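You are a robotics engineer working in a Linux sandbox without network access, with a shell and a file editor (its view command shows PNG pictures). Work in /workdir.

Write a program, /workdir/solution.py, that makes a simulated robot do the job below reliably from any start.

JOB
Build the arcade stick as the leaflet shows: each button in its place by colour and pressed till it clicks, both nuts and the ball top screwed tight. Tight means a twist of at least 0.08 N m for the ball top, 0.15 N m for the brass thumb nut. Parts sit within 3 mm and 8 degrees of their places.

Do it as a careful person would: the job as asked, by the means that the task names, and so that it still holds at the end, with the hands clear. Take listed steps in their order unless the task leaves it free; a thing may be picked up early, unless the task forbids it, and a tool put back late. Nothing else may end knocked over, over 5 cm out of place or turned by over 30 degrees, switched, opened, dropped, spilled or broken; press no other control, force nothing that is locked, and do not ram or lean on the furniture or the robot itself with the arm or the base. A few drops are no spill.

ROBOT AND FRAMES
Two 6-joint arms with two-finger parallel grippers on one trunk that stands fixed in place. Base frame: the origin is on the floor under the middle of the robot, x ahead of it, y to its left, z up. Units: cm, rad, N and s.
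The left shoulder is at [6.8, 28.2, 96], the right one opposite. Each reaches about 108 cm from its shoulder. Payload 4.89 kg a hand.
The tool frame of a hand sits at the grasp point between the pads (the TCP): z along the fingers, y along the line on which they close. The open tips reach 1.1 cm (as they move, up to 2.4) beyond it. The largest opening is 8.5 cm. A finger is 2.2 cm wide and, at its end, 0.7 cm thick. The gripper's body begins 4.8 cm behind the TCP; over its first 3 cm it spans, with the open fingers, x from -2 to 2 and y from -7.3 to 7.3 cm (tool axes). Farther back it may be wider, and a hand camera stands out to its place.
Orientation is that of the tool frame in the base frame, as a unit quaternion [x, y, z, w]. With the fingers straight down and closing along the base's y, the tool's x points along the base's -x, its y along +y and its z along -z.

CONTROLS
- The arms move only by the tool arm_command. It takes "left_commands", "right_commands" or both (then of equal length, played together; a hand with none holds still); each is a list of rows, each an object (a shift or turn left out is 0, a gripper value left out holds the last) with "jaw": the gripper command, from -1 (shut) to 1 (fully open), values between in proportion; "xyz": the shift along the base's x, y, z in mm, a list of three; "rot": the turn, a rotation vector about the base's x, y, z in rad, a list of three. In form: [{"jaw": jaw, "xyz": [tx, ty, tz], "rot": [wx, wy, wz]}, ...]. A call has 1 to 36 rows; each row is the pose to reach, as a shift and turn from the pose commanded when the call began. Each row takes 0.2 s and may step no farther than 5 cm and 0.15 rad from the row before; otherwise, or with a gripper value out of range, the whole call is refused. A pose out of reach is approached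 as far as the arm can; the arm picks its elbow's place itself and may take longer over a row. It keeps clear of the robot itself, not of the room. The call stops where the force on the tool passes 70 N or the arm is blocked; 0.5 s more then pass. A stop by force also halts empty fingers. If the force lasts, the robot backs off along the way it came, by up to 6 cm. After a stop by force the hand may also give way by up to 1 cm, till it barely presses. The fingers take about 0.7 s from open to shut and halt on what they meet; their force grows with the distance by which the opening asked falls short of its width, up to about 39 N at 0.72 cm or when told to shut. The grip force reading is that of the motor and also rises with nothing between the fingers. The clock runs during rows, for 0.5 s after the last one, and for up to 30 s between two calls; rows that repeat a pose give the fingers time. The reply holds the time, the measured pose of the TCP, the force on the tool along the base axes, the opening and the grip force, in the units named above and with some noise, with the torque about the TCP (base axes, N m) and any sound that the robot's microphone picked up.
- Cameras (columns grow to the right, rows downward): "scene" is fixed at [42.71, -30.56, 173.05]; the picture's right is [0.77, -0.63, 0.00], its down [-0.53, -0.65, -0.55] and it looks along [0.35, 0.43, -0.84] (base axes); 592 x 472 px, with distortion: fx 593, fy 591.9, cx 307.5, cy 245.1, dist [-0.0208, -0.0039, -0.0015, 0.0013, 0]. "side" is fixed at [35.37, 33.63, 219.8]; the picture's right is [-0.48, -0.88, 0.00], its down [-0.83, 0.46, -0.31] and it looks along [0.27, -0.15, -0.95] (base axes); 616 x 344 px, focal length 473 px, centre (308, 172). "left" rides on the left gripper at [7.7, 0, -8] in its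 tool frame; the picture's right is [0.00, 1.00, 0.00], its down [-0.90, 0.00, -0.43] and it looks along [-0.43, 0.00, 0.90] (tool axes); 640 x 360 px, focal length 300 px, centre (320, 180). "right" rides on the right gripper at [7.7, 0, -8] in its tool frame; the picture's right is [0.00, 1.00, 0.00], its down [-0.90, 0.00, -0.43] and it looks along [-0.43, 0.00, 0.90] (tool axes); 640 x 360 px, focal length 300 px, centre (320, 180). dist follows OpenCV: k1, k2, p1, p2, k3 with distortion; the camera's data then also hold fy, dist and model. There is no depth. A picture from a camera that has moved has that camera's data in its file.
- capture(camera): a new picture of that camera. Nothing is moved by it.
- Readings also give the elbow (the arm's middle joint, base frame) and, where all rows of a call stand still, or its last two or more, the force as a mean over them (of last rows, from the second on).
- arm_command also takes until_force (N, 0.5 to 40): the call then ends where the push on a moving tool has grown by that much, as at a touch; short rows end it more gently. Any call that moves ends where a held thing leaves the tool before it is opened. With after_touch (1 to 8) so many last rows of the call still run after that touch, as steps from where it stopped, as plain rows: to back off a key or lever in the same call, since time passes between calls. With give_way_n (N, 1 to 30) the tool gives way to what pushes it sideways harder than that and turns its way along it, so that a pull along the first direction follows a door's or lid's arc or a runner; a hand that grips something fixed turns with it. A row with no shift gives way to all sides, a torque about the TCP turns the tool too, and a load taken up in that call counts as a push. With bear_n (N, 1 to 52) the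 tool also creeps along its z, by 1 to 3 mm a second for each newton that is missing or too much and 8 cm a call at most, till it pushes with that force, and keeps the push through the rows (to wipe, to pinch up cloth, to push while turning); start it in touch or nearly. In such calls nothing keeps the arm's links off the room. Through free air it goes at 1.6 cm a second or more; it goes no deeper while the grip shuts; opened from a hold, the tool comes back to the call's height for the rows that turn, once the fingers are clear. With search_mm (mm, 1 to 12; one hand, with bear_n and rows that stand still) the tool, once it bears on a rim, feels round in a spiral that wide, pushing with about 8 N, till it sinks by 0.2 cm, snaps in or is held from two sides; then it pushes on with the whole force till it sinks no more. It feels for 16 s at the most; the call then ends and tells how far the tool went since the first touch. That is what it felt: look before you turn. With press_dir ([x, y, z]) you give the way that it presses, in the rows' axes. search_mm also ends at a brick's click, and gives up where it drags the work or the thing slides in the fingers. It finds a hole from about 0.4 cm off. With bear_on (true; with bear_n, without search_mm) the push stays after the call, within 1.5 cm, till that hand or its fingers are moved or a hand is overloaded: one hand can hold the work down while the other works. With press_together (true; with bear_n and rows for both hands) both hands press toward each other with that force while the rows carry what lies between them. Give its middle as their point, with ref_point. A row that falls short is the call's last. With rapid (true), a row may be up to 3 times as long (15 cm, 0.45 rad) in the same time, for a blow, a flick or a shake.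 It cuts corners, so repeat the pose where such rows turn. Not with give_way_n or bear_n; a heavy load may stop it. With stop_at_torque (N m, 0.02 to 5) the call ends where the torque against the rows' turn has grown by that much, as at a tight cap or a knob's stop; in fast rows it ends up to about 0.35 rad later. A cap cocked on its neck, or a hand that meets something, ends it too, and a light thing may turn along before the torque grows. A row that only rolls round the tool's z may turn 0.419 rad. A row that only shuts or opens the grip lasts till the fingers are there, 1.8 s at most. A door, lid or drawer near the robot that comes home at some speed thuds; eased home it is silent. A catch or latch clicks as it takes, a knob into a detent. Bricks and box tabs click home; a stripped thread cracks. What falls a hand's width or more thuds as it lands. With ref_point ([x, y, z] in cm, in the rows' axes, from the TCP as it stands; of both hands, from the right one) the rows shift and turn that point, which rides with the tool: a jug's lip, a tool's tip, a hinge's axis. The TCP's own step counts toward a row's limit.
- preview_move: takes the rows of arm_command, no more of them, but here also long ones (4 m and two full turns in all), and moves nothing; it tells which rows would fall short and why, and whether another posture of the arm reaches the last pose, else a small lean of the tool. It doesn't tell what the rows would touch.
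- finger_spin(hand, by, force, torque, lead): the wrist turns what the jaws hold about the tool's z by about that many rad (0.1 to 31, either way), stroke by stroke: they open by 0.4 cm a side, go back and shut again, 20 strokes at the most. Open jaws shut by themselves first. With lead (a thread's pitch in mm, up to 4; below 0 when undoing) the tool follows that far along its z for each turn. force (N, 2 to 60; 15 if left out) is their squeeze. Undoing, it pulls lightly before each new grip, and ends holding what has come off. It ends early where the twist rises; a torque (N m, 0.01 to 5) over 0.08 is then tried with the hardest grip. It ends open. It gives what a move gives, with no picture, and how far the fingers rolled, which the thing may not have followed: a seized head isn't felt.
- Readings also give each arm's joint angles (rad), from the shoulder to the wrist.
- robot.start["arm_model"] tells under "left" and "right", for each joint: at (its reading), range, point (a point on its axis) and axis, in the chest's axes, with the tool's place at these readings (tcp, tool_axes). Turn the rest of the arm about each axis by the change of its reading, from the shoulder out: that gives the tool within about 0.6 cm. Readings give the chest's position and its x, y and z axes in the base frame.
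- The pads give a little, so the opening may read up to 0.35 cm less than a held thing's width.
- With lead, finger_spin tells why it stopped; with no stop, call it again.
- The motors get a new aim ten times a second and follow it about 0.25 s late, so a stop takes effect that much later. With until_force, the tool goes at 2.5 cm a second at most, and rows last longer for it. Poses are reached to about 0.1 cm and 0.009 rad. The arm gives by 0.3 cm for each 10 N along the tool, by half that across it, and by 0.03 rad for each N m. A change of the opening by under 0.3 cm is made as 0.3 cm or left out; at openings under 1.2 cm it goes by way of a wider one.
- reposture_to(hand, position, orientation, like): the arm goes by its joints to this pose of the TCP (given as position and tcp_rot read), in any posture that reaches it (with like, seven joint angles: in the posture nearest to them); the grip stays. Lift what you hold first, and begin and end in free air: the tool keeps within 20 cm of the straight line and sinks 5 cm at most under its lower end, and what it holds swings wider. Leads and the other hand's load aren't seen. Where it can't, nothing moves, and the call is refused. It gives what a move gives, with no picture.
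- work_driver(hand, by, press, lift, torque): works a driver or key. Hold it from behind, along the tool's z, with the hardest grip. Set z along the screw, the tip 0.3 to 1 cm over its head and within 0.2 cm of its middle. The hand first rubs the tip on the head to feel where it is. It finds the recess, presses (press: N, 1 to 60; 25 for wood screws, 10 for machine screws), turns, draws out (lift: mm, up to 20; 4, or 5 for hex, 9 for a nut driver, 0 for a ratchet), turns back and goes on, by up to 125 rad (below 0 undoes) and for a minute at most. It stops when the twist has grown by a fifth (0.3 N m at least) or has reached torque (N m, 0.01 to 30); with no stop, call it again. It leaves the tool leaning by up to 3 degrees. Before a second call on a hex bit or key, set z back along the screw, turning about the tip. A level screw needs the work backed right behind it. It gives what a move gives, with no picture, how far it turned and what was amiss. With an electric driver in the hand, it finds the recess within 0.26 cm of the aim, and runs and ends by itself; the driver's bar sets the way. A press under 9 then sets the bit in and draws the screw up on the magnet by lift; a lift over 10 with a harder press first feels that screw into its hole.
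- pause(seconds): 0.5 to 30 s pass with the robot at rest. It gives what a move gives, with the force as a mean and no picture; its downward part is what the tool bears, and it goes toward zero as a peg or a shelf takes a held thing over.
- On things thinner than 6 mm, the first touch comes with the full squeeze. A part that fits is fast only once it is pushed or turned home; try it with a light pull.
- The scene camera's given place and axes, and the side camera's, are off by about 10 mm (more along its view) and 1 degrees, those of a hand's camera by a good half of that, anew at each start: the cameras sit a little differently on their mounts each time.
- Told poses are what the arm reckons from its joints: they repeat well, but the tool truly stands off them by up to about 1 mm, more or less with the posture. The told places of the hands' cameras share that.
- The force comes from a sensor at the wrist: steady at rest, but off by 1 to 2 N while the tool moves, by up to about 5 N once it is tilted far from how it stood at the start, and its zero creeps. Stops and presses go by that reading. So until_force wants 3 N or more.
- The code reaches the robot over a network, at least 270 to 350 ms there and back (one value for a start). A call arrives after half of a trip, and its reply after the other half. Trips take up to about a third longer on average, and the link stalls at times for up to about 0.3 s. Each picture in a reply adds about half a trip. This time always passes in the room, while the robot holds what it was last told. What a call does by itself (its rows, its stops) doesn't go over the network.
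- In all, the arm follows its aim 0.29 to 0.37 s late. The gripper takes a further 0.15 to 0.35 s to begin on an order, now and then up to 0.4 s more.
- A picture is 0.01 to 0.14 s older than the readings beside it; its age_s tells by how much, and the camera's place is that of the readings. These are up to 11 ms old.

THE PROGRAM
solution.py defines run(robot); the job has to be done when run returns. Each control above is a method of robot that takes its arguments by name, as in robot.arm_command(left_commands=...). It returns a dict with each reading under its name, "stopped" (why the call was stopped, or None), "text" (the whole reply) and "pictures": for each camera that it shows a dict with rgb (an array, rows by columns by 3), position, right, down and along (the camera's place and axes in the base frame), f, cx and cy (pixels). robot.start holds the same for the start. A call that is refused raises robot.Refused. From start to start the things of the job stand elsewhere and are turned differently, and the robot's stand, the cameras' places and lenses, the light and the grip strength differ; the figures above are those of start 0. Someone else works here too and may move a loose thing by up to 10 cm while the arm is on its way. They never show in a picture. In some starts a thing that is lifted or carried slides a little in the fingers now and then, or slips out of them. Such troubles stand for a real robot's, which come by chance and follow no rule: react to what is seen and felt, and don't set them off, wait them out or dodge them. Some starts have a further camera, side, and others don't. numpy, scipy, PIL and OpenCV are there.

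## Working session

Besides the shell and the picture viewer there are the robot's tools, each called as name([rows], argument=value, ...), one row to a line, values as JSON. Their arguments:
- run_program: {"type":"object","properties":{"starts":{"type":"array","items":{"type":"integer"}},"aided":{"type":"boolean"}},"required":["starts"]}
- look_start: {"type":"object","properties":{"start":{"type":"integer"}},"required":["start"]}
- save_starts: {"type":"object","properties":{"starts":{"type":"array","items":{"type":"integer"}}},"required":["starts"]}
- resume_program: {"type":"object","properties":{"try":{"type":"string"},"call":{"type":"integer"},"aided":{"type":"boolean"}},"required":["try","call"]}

Start 0 reads:
time: 0.0
left_position: [62.77, 32.04, 109.09]
left_tcp_rot: [0.0, 1.0, 0.0, 0.0]
left_ft_force: [0.0, 0.0, 0.0]
left_ft_torque: [0.0, 0.0, 0.0]
left_gripper_width: 8.5
left_grasp_force: 0.1
left_joint angles: [-0.061, 0.168, 0.0, 1.52, 1.689, 1.571, -0.061]
left_elbow: [13.21, 41.69, 137.9]
right_position: [52.11, -20.91, 111.0]
right_tcp_rot: [0.001, 1.0, 0.0, 0.0]
right_ft_force: [0.0, 0.0, 0.0]
right_ft_torque: [0.0, 0.0, 0.0]
right_gripper_width: 8.5
right_grasp_force: 0.1
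right_joint angles: [0.162, -0.005, 0.0, 1.66, 1.656, 1.571, 0.162]
right_elbow: [5.69, -41.29, 138.5]
chest position: [0.02, -0.0, 95.99]
chest axes: [[1.0, -0.0002, 0.0], [0.0002, 1.0, 0.0], [0.0, 0.0, 1.0]]
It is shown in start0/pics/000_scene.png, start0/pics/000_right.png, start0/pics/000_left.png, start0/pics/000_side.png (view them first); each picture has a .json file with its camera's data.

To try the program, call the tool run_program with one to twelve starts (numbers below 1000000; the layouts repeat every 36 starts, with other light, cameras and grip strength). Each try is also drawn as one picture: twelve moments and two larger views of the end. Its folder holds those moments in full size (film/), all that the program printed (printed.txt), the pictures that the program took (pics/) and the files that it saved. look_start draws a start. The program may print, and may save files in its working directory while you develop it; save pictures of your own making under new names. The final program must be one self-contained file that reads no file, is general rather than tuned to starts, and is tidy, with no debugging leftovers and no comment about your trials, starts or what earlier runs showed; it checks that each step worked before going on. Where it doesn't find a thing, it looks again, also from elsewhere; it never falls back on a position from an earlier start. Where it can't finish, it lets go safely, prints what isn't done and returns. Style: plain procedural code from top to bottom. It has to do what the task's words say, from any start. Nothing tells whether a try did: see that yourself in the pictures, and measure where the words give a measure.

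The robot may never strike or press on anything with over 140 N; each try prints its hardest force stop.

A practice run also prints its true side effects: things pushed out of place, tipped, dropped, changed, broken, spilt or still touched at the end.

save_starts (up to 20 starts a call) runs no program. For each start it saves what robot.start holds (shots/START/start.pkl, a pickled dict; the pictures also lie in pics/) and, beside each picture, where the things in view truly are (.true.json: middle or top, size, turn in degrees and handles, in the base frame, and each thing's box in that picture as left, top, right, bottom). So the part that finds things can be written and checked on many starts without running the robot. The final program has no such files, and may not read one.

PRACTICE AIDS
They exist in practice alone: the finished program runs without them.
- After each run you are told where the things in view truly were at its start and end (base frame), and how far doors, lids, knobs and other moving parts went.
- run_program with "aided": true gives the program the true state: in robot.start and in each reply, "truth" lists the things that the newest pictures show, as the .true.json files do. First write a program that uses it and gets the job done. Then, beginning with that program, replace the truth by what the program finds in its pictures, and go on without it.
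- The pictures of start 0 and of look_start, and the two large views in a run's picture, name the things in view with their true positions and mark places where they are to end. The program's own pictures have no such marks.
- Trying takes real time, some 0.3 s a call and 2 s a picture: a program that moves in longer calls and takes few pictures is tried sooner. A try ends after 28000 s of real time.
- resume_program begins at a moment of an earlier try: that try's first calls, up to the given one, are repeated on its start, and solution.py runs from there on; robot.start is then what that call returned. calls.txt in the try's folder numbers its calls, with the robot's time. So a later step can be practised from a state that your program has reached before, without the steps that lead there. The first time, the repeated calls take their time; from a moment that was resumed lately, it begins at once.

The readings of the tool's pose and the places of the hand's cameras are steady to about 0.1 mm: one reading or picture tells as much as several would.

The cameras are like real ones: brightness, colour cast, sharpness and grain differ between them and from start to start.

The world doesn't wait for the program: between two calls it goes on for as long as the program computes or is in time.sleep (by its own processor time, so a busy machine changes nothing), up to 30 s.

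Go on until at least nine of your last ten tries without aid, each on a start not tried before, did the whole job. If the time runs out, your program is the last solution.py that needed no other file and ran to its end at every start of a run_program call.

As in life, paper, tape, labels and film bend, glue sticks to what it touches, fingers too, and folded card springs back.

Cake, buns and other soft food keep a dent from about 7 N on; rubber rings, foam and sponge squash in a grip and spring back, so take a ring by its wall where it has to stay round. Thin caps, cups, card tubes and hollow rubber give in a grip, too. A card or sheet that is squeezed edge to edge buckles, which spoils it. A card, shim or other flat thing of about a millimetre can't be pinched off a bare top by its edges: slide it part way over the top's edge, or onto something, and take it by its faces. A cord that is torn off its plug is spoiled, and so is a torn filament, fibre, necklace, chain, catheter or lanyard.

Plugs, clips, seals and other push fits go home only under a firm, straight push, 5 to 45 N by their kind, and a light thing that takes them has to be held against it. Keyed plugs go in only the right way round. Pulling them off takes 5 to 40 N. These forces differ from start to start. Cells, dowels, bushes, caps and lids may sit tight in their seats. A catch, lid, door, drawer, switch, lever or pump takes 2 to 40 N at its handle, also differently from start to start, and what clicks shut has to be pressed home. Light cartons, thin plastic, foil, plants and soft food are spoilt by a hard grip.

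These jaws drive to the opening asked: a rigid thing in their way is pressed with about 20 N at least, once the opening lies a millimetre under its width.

```bash
cd /workdir; ls -laR . | head -50; cat start0/pics/*.json; nproc; free -g; python3 -c "import cv2, scipy, numpy; print(cv2.__version__, scipy.__version__, numpy.__version__)"
```

```text
.:
total 16
drwxr-xr-x  4 agent agent 4096 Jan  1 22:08 .
drwxr-xr-x 22 root  root  4096 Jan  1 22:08 ..
drwxr-xr-x  2 agent agent 4096 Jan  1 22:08 pics
drwxr-xr-x  3 agent agent 4096 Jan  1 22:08 start0

./pics:
total 8
drwxr-xr-x 2 agent agent 4096 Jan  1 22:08 .
drwxr-xr-x 4 agent agent 4096 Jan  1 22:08 ..

./start0:
total 12
drwxr-xr-x 3 agent agent 4096 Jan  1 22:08 .
drwxr-xr-x 4 agent agent 4096 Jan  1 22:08 ..
drwxr-xr-x 2 agent agent 4096 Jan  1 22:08 pics

./start0/pics:
total 1472
drwxr-xr-x 2 agent agent   4096 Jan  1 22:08 .
drwxr-xr-x 3 agent agent   4096 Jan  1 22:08 ..
-rw-r--r-- 1 agent agent    191 Jan  1  1970 000_left.json
-rw-r--r-- 1 agent agent 343201 Jan  1  1970 000_left.png
-rw-r--r-- 1 agent agent    191 Jan  1  1970 000_right.json
-rw-r--r-- 1 agent agent 323276 Jan  1  1970 000_right.png
-rw-r--r-- 1 agent agent    276 Jan  1  1970 000_scene.json
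-rw-r--r-- 1 agent agent 410381 Jan  1  1970 000_scene.png
-rw-r--r-- 1 agent agent    196 Jan  1  1970 000_side.json
-rw-r--r-- 1 agent agent 400917 Jan  1  1970 000_side.png
{"position": [55.0, 32.02, 117.05], "right": [0.0022, 1.0, 0.0006], "down": [0.902, -0.0022, 0.4316], "along": [0.4316, -0.0004, -0.902], "f": 300.0, "cx": 320.0, "cy": 180.0, "age_s": 0.076}{"position": [44.43, -20.92, 119.01], "right": [0.0035, 1.0, 0.0017], "down": [0.902, -0.004, 0.4318], "along": [0.4318, 0.0001, -0.902], "f": 300.0, "cx": 320.0, "cy": 180.0, "age_s": 0.088}{"position": [42.71, -30.56, 173.05], "right": [0.7738, -0.6335, 0.0], "down": [-0.5293, -0.6465, -0.5494], "along": [0.348, 0.4251, -0.8356], "f": 593.0, "cx": 307.5, "cy": 245.1, "fy": 591.9, "dist": [-0.0208, -0.0039, -0.0015, 0.0013, 0], "model": "radial", "age_s": 0.097}{"position": [35.37, 33.63, 219.8], "right": [-0.4834, -0.8754, 0.0], "down": [-0.8326, 0.4598, -0.3088], "along": [0.2703, -0.1493, -0.9511], "f": 472.6, "cx": 308.0, "cy": 172.0, "age_s": 0.093}2
               total        used        free      shared  buff/cache   available
Mem:               3           0           3           0           0           3
Swap:              0           0           0
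4.12.0 1.16.1 2.3.5
```

View /workdir/start0/pics/000_scene.png

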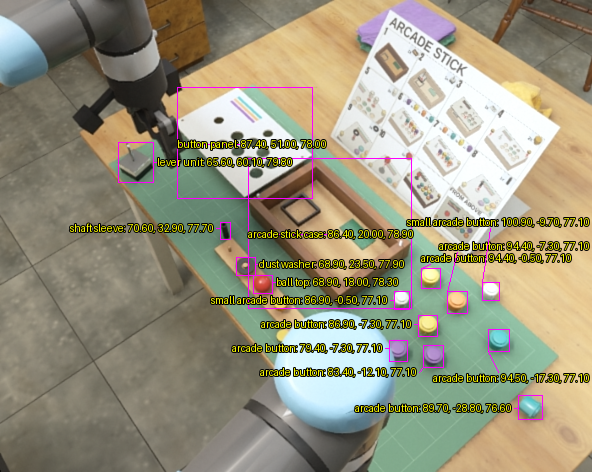

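View /workdir/start0/pics/000_right.png

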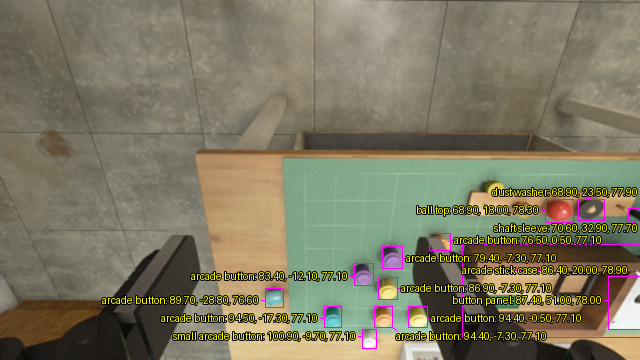

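View /workdir/start0/pics/000_left.png

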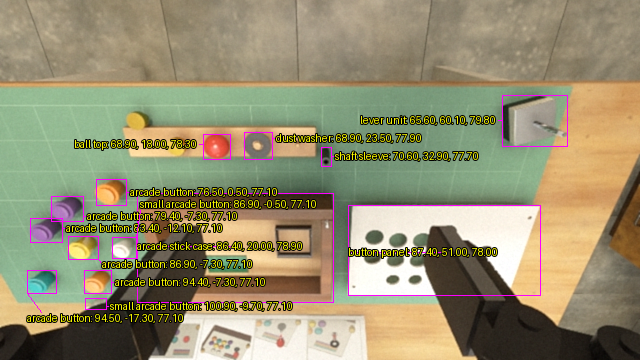

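View /workdir/start0/pics/000_side.png

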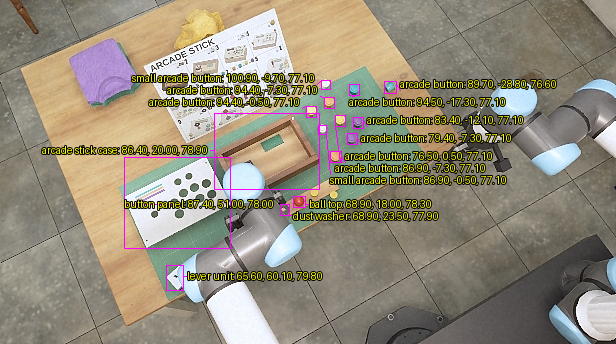

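save_starts(starts=[0,1,2,3,4,5,6,7,8,9,10,11,12,13,14,15,16,17,18,19])

```text
shots/0: start.pkl, pics/000_scene.true.json, pics/000_right.true.json, pics/000_left.true.json, pics/000_side.true.json
shots/1: start.pkl, pics/000_scene.true.json, pics/000_right.true.json, pics/000_left.true.json, pics/000_side.true.json
shots/2: start.pkl, pics/000_scene.true.json, pics/000_right.true.json, pics/000_left.true.json, pics/000_side.true.json
shots/3: start.pkl, pics/000_scene.true.json, pics/000_right.true.json, pics/000_left.true.json, pics/000_side.true.json
shots/4: start.pkl, pics/000_scene.true.json, pics/000_right.true.json, pics/000_left.true.json, pics/000_side.true.json
shots/5: start.pkl, pics/000_scene.true.json, pics/000_right.true.json, pics/000_left.true.json, pics/000_side.true.json
shots/6: start.pkl, pics/000_scene.true.json, pics/000_right.true.json, pics/000_left.true.json, pics/000_side.true.json
shots/7: start.pkl, pics/000_scene.true.json, pics/000_right.true.json, pics/000_left.true.json, pics/000_side.true.json
shots/8: start.pkl, pics/000_scene.true.json, pics/000_right.true.json, pics/000_left.true.json, pics/000_side.true.json
shots/9: start.pkl, pics/000_scene.true.json, pics/000_right.true.json, pics/000_left.true.json, pics/000_side.true.json
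shots/10: start.pkl, pics/000_scene.true.json, pics/000_right.true.json, pics/000_left.true.json, pics/000_side.true.json
shots/11: start.pkl, pics/000_scene.true.json, pics/000_right.true.json, pics/000_left.true.json, pics/000_side.true.json
shots/12: start.pkl, pics/000_scene.true.json, pics/000_right.true.json, pics/000_left.true.json, pics/000_side.true.json
shots/13: start.pkl, pics/000_scene.true.json, pics/000_right.true.json, pics/000_left.true.json, pics/000_side.true.json
shots/14: start.pkl, pics/000_scene.true.json, pics/000_right.true.json, pics/000_left.true.json, pics/000_side.true.json
shots/15: start.pkl, pics/000_scene.true.json, pics/000_right.true.json, pics/000_left.true.json, pics/000_side.true.json
shots/16: start.pkl, pics/000_scene.true.json, pics/000_right.true.json, pics/000_left.true.json, pics/000_side.true.json
shots/17: start.pkl, pics/000_scene.true.json, pics/000_right.true.json, pics/000_left.true.json, pics/000_side.true.json
shots/18: start.pkl, pics/000_scene.true.json, pics/000_right.true.json, pics/000_left.true.json, pics/000_side.true.json
shots/19: start.pkl, pics/000_scene.true.json, pics/000_right.true.json, pics/000_left.true.json, pics/000_side.true.json
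```

save_starts(starts=[20,21,22,23,24,25,26,27,28,29,30,31,32,33,34,35])

```text
shots/20: start.pkl, pics/000_scene.true.json, pics/000_right.true.json, pics/000_left.true.json, pics/000_side.true.json
shots/21: start.pkl, pics/000_scene.true.json, pics/000_right.true.json, pics/000_left.true.json, pics/000_side.true.json
shots/22: start.pkl, pics/000_scene.true.json, pics/000_right.true.json, pics/000_left.true.json, pics/000_side.true.json
shots/23: start.pkl, pics/000_scene.true.json, pics/000_right.true.json, pics/000_left.true.json, pics/000_side.true.json
shots/24: start.pkl, pics/000_scene.true.json, pics/000_right.true.json, pics/000_left.true.json, pics/000_side.true.json
shots/25: start.pkl, pics/000_scene.true.json, pics/000_right.true.json, pics/000_left.true.json, pics/000_side.true.json
shots/26: start.pkl, pics/000_scene.true.json, pics/000_right.true.json, pics/000_left.true.json, pics/000_side.true.json
shots/27: start.pkl, pics/000_scene.true.json, pics/000_right.true.json, pics/000_left.true.json, pics/000_side.true.json
shots/28: start.pkl, pics/000_scene.true.json, pics/000_right.true.json, pics/000_left.true.json, pics/000_side.true.json
shots/29: start.pkl, pics/000_scene.true.json, pics/000_right.true.json, pics/000_left.true.json, pics/000_side.true.json
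shots/30: start.pkl, pics/000_scene.true.json, pics/000_right.true.json, pics/000_left.true.json, pics/000_side.true.json
shots/31: start.pkl, pics/000_scene.true.json, pics/000_right.true.json, pics/000_left.true.json, pics/000_side.true.json
shots/32: start.pkl, pics/000_scene.true.json, pics/000_right.true.json, pics/000_left.true.json, pics/000_side.true.json
shots/33: start.pkl, pics/000_scene.true.json, pics/000_right.true.json, pics/000_left.true.json, pics/000_side.true.json
shots/34: start.pkl, pics/000_scene.true.json, pics/000_right.true.json, pics/000_left.true.json, pics/000_side.true.json
shots/35: start.pkl, pics/000_scene.true.json, pics/000_right.true.json, pics/000_left.true.json, pics/000_side.true.json
```

```bash
cd /workdir; ls -R shots/0; cat shots/0/pics/000_scene.true.json; python3 -c "
import pickle
s=pickle.load(open('shots/0/start.pkl','rb'))
for k,v in s.items():
    if k!='pictures': print(k, repr(v)[:3000])
for k,v in s['pictures'].items(): print(k, {a:(b if a!='rgb' else b.shape) for a,b in v.items()})
"
```

```text
shots/0:
pics
start.pkl

shots/0/pics:
000_left.json
000_left.png
000_left.true.json
000_right.json
000_right.png
000_right.true.json
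000_scene.json
000_scene.png
000_scene.true.json
000_side.json
000_side.png
000_side.true.json
{"time_s": 0.0, "things": [{"name": "arcade stick case", "centre": [86.4, 20.0, 78.9], "size": [28.0, 18.0, 6.6], "yaw": -90.0, "tilt": 0, "foot_top_z": [75.6, 82.2], "box": [248, 158, 411, 308]}, {"name": "lever unit", "centre": [65.6, 60.1, 79.8], "size": [5.0, 5.0, 8.5], "yaw": -164.0, "tilt": 0, "foot_top_z": [75.6, 84.1], "box": [118, 142, 153, 182]}, {"name": "button panel", "centre": [87.4, 51.0, 78.0], "size": [28.0, 18.0, 0.4], "yaw": -90.0, "tilt": 0, "foot_top_z": [77.8, 78.2], "box": [177, 87, 312, 198]}, {"name": "shaft sleeve", "centre": [70.6, 32.9, 77.7], "size": [1.2, 1.2, 4.2], "yaw": 31.0, "tilt": 0, "foot_top_z": [75.6, 79.8], "box": [220, 222, 230, 239]}, {"name": "dust washer", "centre": [68.9, 23.5, 77.9], "size": [3.8, 3.8, 0.2], "yaw": -90.0, "tilt": 0, "foot_top_z": [77.8, 78.0], "box": [236, 257, 255, 275]}, {"name": "arcade button", "centre": [94.5, -17.3, 77.1], "size": [3.3, 3.3, 3.1], "yaw": -135.0, "tilt": 0, "foot_top_z": [75.6, 78.7], "box": [488, 329, 509, 351]}, {"name": "arcade button", "centre": [76.5, 0.5, 77.1], "size": [3.3, 3.3, 3.1], "yaw": 100.0, "tilt": 0, "foot_top_z": [75.6, 78.7]}, {"name": "arcade button", "centre": [94.4, -0.5, 77.1], "size": [3.3, 3.3, 3.1], "yaw": -90.0, "tilt": 0, "foot_top_z": [75.6, 78.7], "box": [421, 268, 440, 288]}, {"name": "arcade button", "centre": [83.4, -12.1, 77.1], "size": [3.3, 3.3, 3.1], "yaw": -88.0, "tilt": 0, "foot_top_z": [75.6, 78.7], "box": [423, 345, 443, 367]}, {"name": "arcade button", "centre": [79.4, -7.3, 77.1], "size": [3.3, 3.3, 3.1], "yaw": -90.0, "tilt": 0, "foot_top_z": [75.6, 78.7], "box": [389, 340, 407, 361]}, {"name": "arcade button", "centre": [86.9, -7.3, 77.1], "size": [3.3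, 3.3, 3.1], "yaw": -90.0, "tilt": 0, "foot_top_z": [75.6, 78.7], "box": [418, 315, 437, 336]}, {"name": "arcade button", "centre": [89.7, -28.8, 76.6], "size": [3.3, 3.3, 3.1], "yaw": 17.0, "tilt": 84, "foot_top_z": [74.2, 79.0], "box": [518, 395, 542, 419]}, {"name": "arcade button", "centre": [94.4, -7.3, 77.1], "size": [3.3, 3.3, 3.1], "yaw": -90.0, "tilt": 0, "foot_top_z": [75.6, 78.7], "box": [447, 291, 467, 313]}, {"name": "small arcade button", "centre": [100.9, -9.7, 77.1], "size": [2.7, 2.7, 3.1], "yaw": 14.0, "tilt": 0, "foot_top_z": [75.6, 78.7], "box": [482, 282, 499, 300]}, {"name": "small arcade button", "centre": [86.9, -0.5, 77.1], "size": [2.7, 2.7, 3.1], "yaw": -90.0, "tilt": 0, "foot_top_z": [75.6, 78.7], "box": [394, 291, 409, 309]}, {"name": "ball top", "centre": [68.9, 18.0, 78.3], "size": [3.5, 3.4, 3.5], "yaw": -90.0, "tilt": 0, "foot_top_z": [76.6, 80.1], "box": [253, 275, 272, 293]}]}stopped None
text 'time: 0.0\nleft_position: [62.77, 32.04, 109.09]\nleft_tcp_rot: [0.0, 1.0, 0.0, 0.0]\nleft_ft_force: [0.0, 0.0, 0.0]\nleft_ft_torque: [0.0, 0.0, 0.0]\nleft_gripper_width: 8.5\nleft_grasp_force: 0.1\nleft_joint angles: [-0.061, 0.168, 0.0, 1.52, 1.689, 1.571, -0.061]\nleft_elbow: [13.21, 41.69, 137.9]\nright_position: [52.11, -20.91, 111.0]\nright_tcp_rot: [0.001, 1.0, 0.0, 0.0]\nright_ft_force: [0.0, 0.0, 0.0]\nright_ft_torque: [0.0, 0.0, 0.0]\nright_gripper_width: 8.5\nright_grasp_force: 0.1\nright_joint angles: [0.162, -0.005, 0.0, 1.66, 1.656, 1.571, 0.162]\nright_elbow: [5.69, -41.29, 138.5]\nchest position: [0.02, -0.0, 95.99]\nchest axes: [[1.0, -0.0002, 0.0], [0.0002, 1.0, 0.0], [0.0, 0.0, 1.0]]'
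time 0.0
left_position [62.77, 32.04, 109.09]
left_tcp_rot [0.0, 1.0, 0.0, 0.0]
left_ft_force [0.0, 0.0, 0.0]
left_ft_torque [0.0, 0.0, 0.0]
left_gripper_width 8.5
left_grasp_force 0.1
left_joint angles [-0.061, 0.168, 0.0, 1.52, 1.689, 1.571, -0.061]
left_elbow [13.21, 41.69, 137.9]
right_position [52.11, -20.91, 111.0]
right_tcp_rot [0.001, 1.0, 0.0, 0.0]
right_ft_force [0.0, 0.0, 0.0]
right_ft_torque [0.0, 0.0, 0.0]
right_gripper_width 8.5
right_grasp_force 0.1
right_joint angles [0.162, -0.005, 0.0, 1.66, 1.656, 1.571, 0.162]
right_elbow [5.69, -41.29, 138.5]
chest position [0.02, -0.0, 95.99]
chest axes [[1.0, -0.0002, 0.0], [0.0002, 1.0, 0.0], [0.0, 0.0, 1.0]]
arm_model {'left': {'at': [-0.06144, 0.16842, 0.0, 1.52036, 1.68896, 1.57062, -0.06161], 'range': [[-2.96706, 2.96706], [-1.65806, 1.95477], [0.0, 0.0], [0.03491, 2.86234], [-1.15192, 4.76475], [-2.96706, 2.96706], [-3.05433, 3.05433]], 'point': [[6.0, 42.0, 0.0], [6.85, 28.23, 0.0], [6.85, 28.23, 0.0], [13.15, 41.74, 41.9], [52.01, 44.13, 37.29], [52.79, 31.45, 37.29], [62.77, 32.07, 27.29]], 'axis': [[0.0, 0.0, -1.0], [-0.0614, 0.9981, 0.0], [0.0, 0.0, 0.0], [-0.0614, 0.9981, 0.0], [0.0614, -0.9981, 0.0], [0.9981, 0.0614, 0.0003], [-0.0003, 0.0001, 1.0]], 'slides': [False, False, False, False, False, False, False], 'tcp': [62.78, 32.06, 13.09], 'tool_axes': [[-1.0, 0.0002, -0.0003], [0.0002, 1.0, -0.0001], [0.0003, -0.0001, -1.0]]}, 'right': {'at': [0.16144, -0.00454, 0.0, 1.65963, 1.65579, 1.5701, 0.16301], 'range': [[-2.96706, 2.96706], [-1.65806, 1.95477], [0.0, 0.0], [0.03491, 2.86234], [-1.15192, 4.76475], [-2.96706, 2.96706], [-3.05433, 3.05433]], 'point': [[6.0, -42.0, 0.0], [3.78, -28.38, 0.0], [3.78, -28.38, 0.0], [5.7, -41.34, 42.5], [44.25, -35.06, 39.2], [42.21, -22.53, 39.2], [52.09, -20.91, 29.21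]], 'axis': [[0.0, 0.0, 1.0], [-0.1607, 0.987, 0.0], [0.0, 0.0, 0.0], [-0.1607, 0.987, 0.0], [0.1607, -0.987, 0.0], [-0.987, -0.1607, -0.0008], [0.0007, 0.0007, -1.0]], 'slides': [False, False, False, False, False, False, False], 'tcp': [52.09, -20.9, 15.0], 'tool_axes': [[-1.0, 0.0016, -0.0007], [0.0016, 1.0, 0.0007], [0.0007, 0.0007, -1.0]]}}
scene {'position': array([ 42.71, -30.56, 173.05]), 'right': array([ 0.7738, -0.6335,  0.    ]), 'down': array([-0.5293, -0.6465, -0.5494]), 'along': array([ 0.348 ,  0.4251, -0.8356]), 'f': 593.0, 'cx': 307.5, 'cy': 245.1, 'fy': 591.9, 'dist': array([-0.0208, -0.0039, -0.0015,  0.0013,  0.    ]), 'model': 'radial', 'age_s': 0.097, 'rgb': (472, 592, 3)}
right {'position': array([ 44.43, -20.92, 119.01]), 'right': array([0.0035, 1.    , 0.0017]), 'down': array([ 0.902 , -0.004 ,  0.4318]), 'along': array([ 4.318e-01,  1.000e-04, -9.020e-01]), 'f': 300.0, 'cx': 320.0, 'cy': 180.0, 'age_s': 0.088, 'rgb': (360, 640, 3)}
left {'position': array([ 55.  ,  32.02, 117.05]), 'right': array([2.2e-03, 1.0e+00, 6.0e-04]), 'down': array([ 0.902 , -0.0022,  0.4316]), 'along': array([ 4.316e-01, -4.000e-04, -9.020e-01]), 'f': 300.0, 'cx': 320.0, 'cy': 180.0, 'age_s': 0.076, 'rgb': (360, 640, 3)}
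side {'position': array([ 35.37,  33.63, 219.8 ]), 'right': array([-0.4834, -0.8754,  0.    ]), 'down': array([-0.8326,  0.4598, -0.3088]), 'along': array([ 0.2703, -0.1493, -0.9511]), 'f': 472.6, 'cx': 308.0, 'cy': 172.0, 'age_s': 0.093, 'rgb': (344, 616, 3)}
```

```bash
cd /workdir; mkdir -p v; cat > mont.py <<'EOF'
import pickle, numpy as np, cv2, sys
def load(i): return pickle.load(open(f'shots/{i}/start.pkl','rb'))
if __name__=='__main__':
    for g in range(6):
        ims=[]
        for i in range(g*6,g*6+6):
            s=load(i); im=s['pictures']['scene']['rgb'][:,:,::-1].copy()
            print(i, im.shape, s['pictures']['scene']['f'], s['pictures']['scene']['position'], list(s['pictures']), s['left_position'], s['right_position'], s['chest position'])
            c=np.zeros((500,660,3),np.uint8); k=min(660/im.shape[1],500/im.shape[0]); im=cv2.resize(im,None,fx=k,fy=k); c[:im.shape[0],:im.shape[1]]=im[:500,:660]
            cv2.putText(c,str(i),(5,25),0,1,(0,0,255),2); ims.append(c)
        cv2.imwrite(f'v/m{g}.png',np.vstack([np.hstack(ims[:3]),np.hstack(ims[3:])]))
EOF
python3 mont.py
```

```text
0 (472, 592, 3) 593.0 [ 42.71 -30.56 173.05] ['scene', 'right', 'left', 'side'] [62.77, 32.04, 109.09] [52.11, -20.91, 111.0] [0.02, -0.0, 95.99]
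1 (472, 592, 3) 539.4 [127.7    3.89 166.49] ['scene', 'right', 'left', 'side'] [54.23, 35.47, 104.5] [55.22, -9.46, 106.94] [-0.0, 0.01, 96.01]
2 (472, 592, 3) 581.0 [ 39.36 -28.4  172.42] ['scene', 'right', 'left', 'side'] [56.53, 38.49, 106.81] [53.49, -16.64, 108.2] [0.0, 0.01, 95.99]
3 (472, 592, 3) 499.8 [ 55.67  77.68 155.93] ['scene', 'right', 'left', 'side'] [53.54, 16.38, 108.59] [61.8, -31.67, 105.16] [0.0, 0.02, 96.01]
4 (472, 592, 3) 503.2 [121.22  34.6  167.03] ['scene', 'right', 'left', 'side'] [58.79, 23.68, 109.01] [63.4, -28.2, 111.82] [0.01, -0.01, 95.99]
5 (472, 592, 3) 457.0 [ 53.58  80.89 160.32] ['scene', 'right', 'left', 'side'] [51.96, 20.9, 107.43] [51.21, -22.67, 111.17] [-0.01, -0.02, 96.0]
6 (472, 592, 3) 643.5 [-14.38 142.76 180.6 ] ['scene', 'right', 'left', 'side'] [59.13, 38.81, 104.29] [55.22, -9.46, 102.77] [-0.01, -0.01, 96.01]
7 (472, 592, 3) 469.3 [ 95.5  -45.01 165.61] ['scene', 'right', 'left', 'side'] [52.37, 20.05, 109.1] [63.68, -21.51, 107.27] [-0.0, 0.02, 96.02]
8 (472, 592, 3) 510.4 [ 45.35  77.53 164.62] ['scene', 'right', 'left', 'side'] [52.71, 19.01, 103.75] [59.23, -26.05, 102.67] [0.01, -0.01, 96.0]
9 (472, 592, 3) 516.3 [ 67.45 -74.59 140.94] ['scene', 'right', 'left', 'side'] [62.87, 35.4, 110.97] [60.68, -24.43, 105.91] [-0.02, -0.01, 95.99]
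10 (472, 592, 3) 463.6 [ 47.51  71.52 164.85] ['scene', 'right', 'left', 'side'] [51.16, 23.0, 110.65] [51.38, -22.41, 107.76] [0.01, 0.0, 96.0]
11 (472, 592, 3) 522.6 [111.5   67.61 159.71] ['scene', 'right', 'left', 'side'] [59.79, 27.21, 107.98] [64.9, -21.48, 102.64] [0.01, 0.03, 96.0]
12 (472, 592, 3) 477.6 [ 95.2   63.45 172.83] ['scene', 'right', 'left', 'side'] [54.63, 30.02, 106.81] [65.09, -30.03, 107.19] [-0.01, 0.01, 96.0]
13 (472, 592, 3) 505.5 [135.64 -37.26 149.82] ['scene', 'right', 'left', 'side'] [68.6, 28.2, 101.4] [64.12, -23.6, 109.16] [0.0, 0.01, 96.0]
14 (472, 592, 3) 643.5 [154.71  12.56 190.41] ['scene', 'right', 'left', 'side'] [53.09, 18.03, 102.88] [61.64, -28.24, 101.35] [0.0, 0.01, 95.99]
15 (472, 592, 3) 560.6 [ 58.06 -52.54 163.45] ['scene', 'right', 'left', 'side'] [54.31, 31.2, 105.5] [53.12, -17.97, 105.84] [-0.01, 0.0, 95.97]
16 (472, 592, 3) 507.0 [129.53  32.64 172.45] ['scene', 'right', 'left', 'side'] [55.02, 29.91, 101.11] [64.82, -22.42, 102.31] [0.02, -0.01, 95.99]
17 (472, 592, 3) 643.5 [ 24.79 -98.53 157.09] ['scene', 'right', 'left', 'side'] [60.25, 23.63, 110.36] [51.12, -22.8, 110.46] [-0.01, -0.0, 95.98]
18 (472, 592, 3) 523.2 [124.75 -30.7  153.77] ['scene', 'right', 'left', 'side'] [64.71, 39.66, 104.81] [54.38, -13.32, 110.75] [0.0, -0.01, 96.01]
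19 (472, 592, 3) 549.9 [ 59.64 -46.98 156.04] ['scene', 'right', 'left', 'side'] [58.18, 34.89, 102.97] [53.53, -16.67, 107.46] [0.01, 0.0, 96.01]
20 (472, 592, 3) 609.0 [ 18.41  84.79 140.83] ['scene', 'right', 'left', 'side'] [66.53, 32.48, 103.72] [54.61, -12.54, 107.41] [0.0, 0.02, 96.0]
21 (472, 592, 3) 494.9 [135.01  16.1  159.12] ['scene', 'right', 'left', 'side'] [63.95, 24.13, 110.05] [64.59, -40.39, 106.54] [0.0, 0.01, 96.0]
22 (472, 592, 3) 639.7 [ 41.62 -74.78 151.8 ] ['scene', 'right', 'left', 'side'] [60.77, 15.19, 110.74] [50.64, -24.01, 106.54] [0.0, -0.01, 96.02]
23 (472, 592, 3) 549.0 [ 18.87  86.07 147.97] ['scene', 'right', 'left', 'side'] [65.0, 33.46, 109.43] [55.0, -10.81, 110.38] [-0.0, 0.01, 96.0]
24 (472, 592, 3) 476.1 [ 95.25 -49.29 168.48] ['scene', 'right', 'left', 'side'] [60.98, 29.41, 101.63] [51.64, -21.72, 111.51] [-0.01, -0.0, 96.0]
25 (472, 592, 3) 577.9 [ 50.94 -57.23 165.86] ['scene', 'right', 'left', 'side'] [61.7, 15.79, 102.24] [49.25, -26.7, 109.07] [-0.0, -0.01, 95.99]
26 (472, 592, 3) 518.4 [134.19  46.32 168.  ] ['scene', 'right', 'left', 'side'] [57.58, 38.91, 103.45] [63.93, -20.62, 108.53] [0.01, 0.02, 95.99]
27 (472, 592, 3) 643.5 [ 34.38 106.17 192.37] ['scene', 'right', 'left', 'side'] [52.54, 29.81, 102.09] [58.78, -14.08, 105.74] [-0.0, 0.01, 96.0]
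28 (472, 592, 3) 572.1 [115.54  69.97 162.2 ] ['scene', 'right', 'left', 'side'] [65.93, 34.61, 106.83] [61.47, -19.27, 101.42] [-0.01, 0.01, 96.0]
29 (472, 592, 3) 564.1 [ 31.13  92.87 145.56] ['scene', 'right', 'left', 'side'] [52.71, 18.94, 109.87] [57.11, -19.07, 103.11] [-0.0, 0.01, 96.01]
30 (472, 592, 3) 518.2 [ 37.18  87.92 154.77] ['scene', 'right', 'left', 'side'] [48.83, 27.46, 110.23] [54.29, -13.87, 110.68] [0.01, -0.01, 96.0]
31 (472, 592, 3) 474.1 [ 55.67  94.04 149.75] ['scene', 'right', 'left', 'side'] [52.08, 31.4, 105.37] [64.07, -21.87, 110.08] [-0.0, -0.0, 95.98]
32 (472, 592, 3) 459.1 [ 58.51  67.63 168.47] ['scene', 'right', 'left', 'side'] [55.63, 22.41, 107.96] [51.94, -21.04, 109.68] [-0.02, 0.0, 96.0]
33 (472, 592, 3) 487.8 [109.89 -68.68 146.36] ['scene', 'right', 'left', 'side'] [65.9, 33.82, 101.72] [68.25, -27.11, 106.36] [-0.01, -0.01, 96.0]
34 (472, 592, 3) 542.8 [123.22   8.12 170.84] ['scene', 'right', 'left', 'side'] [60.62, 48.04, 102.49] [54.7, -12.05, 102.08] [-0.0, -0.0, 96.0]
35 (472, 592, 3) 643.5 [-19.04  95.58 163.12] ['scene', 'right', 'left', 'side'] [56.18, 34.07, 109.22] [55.38, -24.14, 111.47] [0.02, -0.01, 96.0]
```

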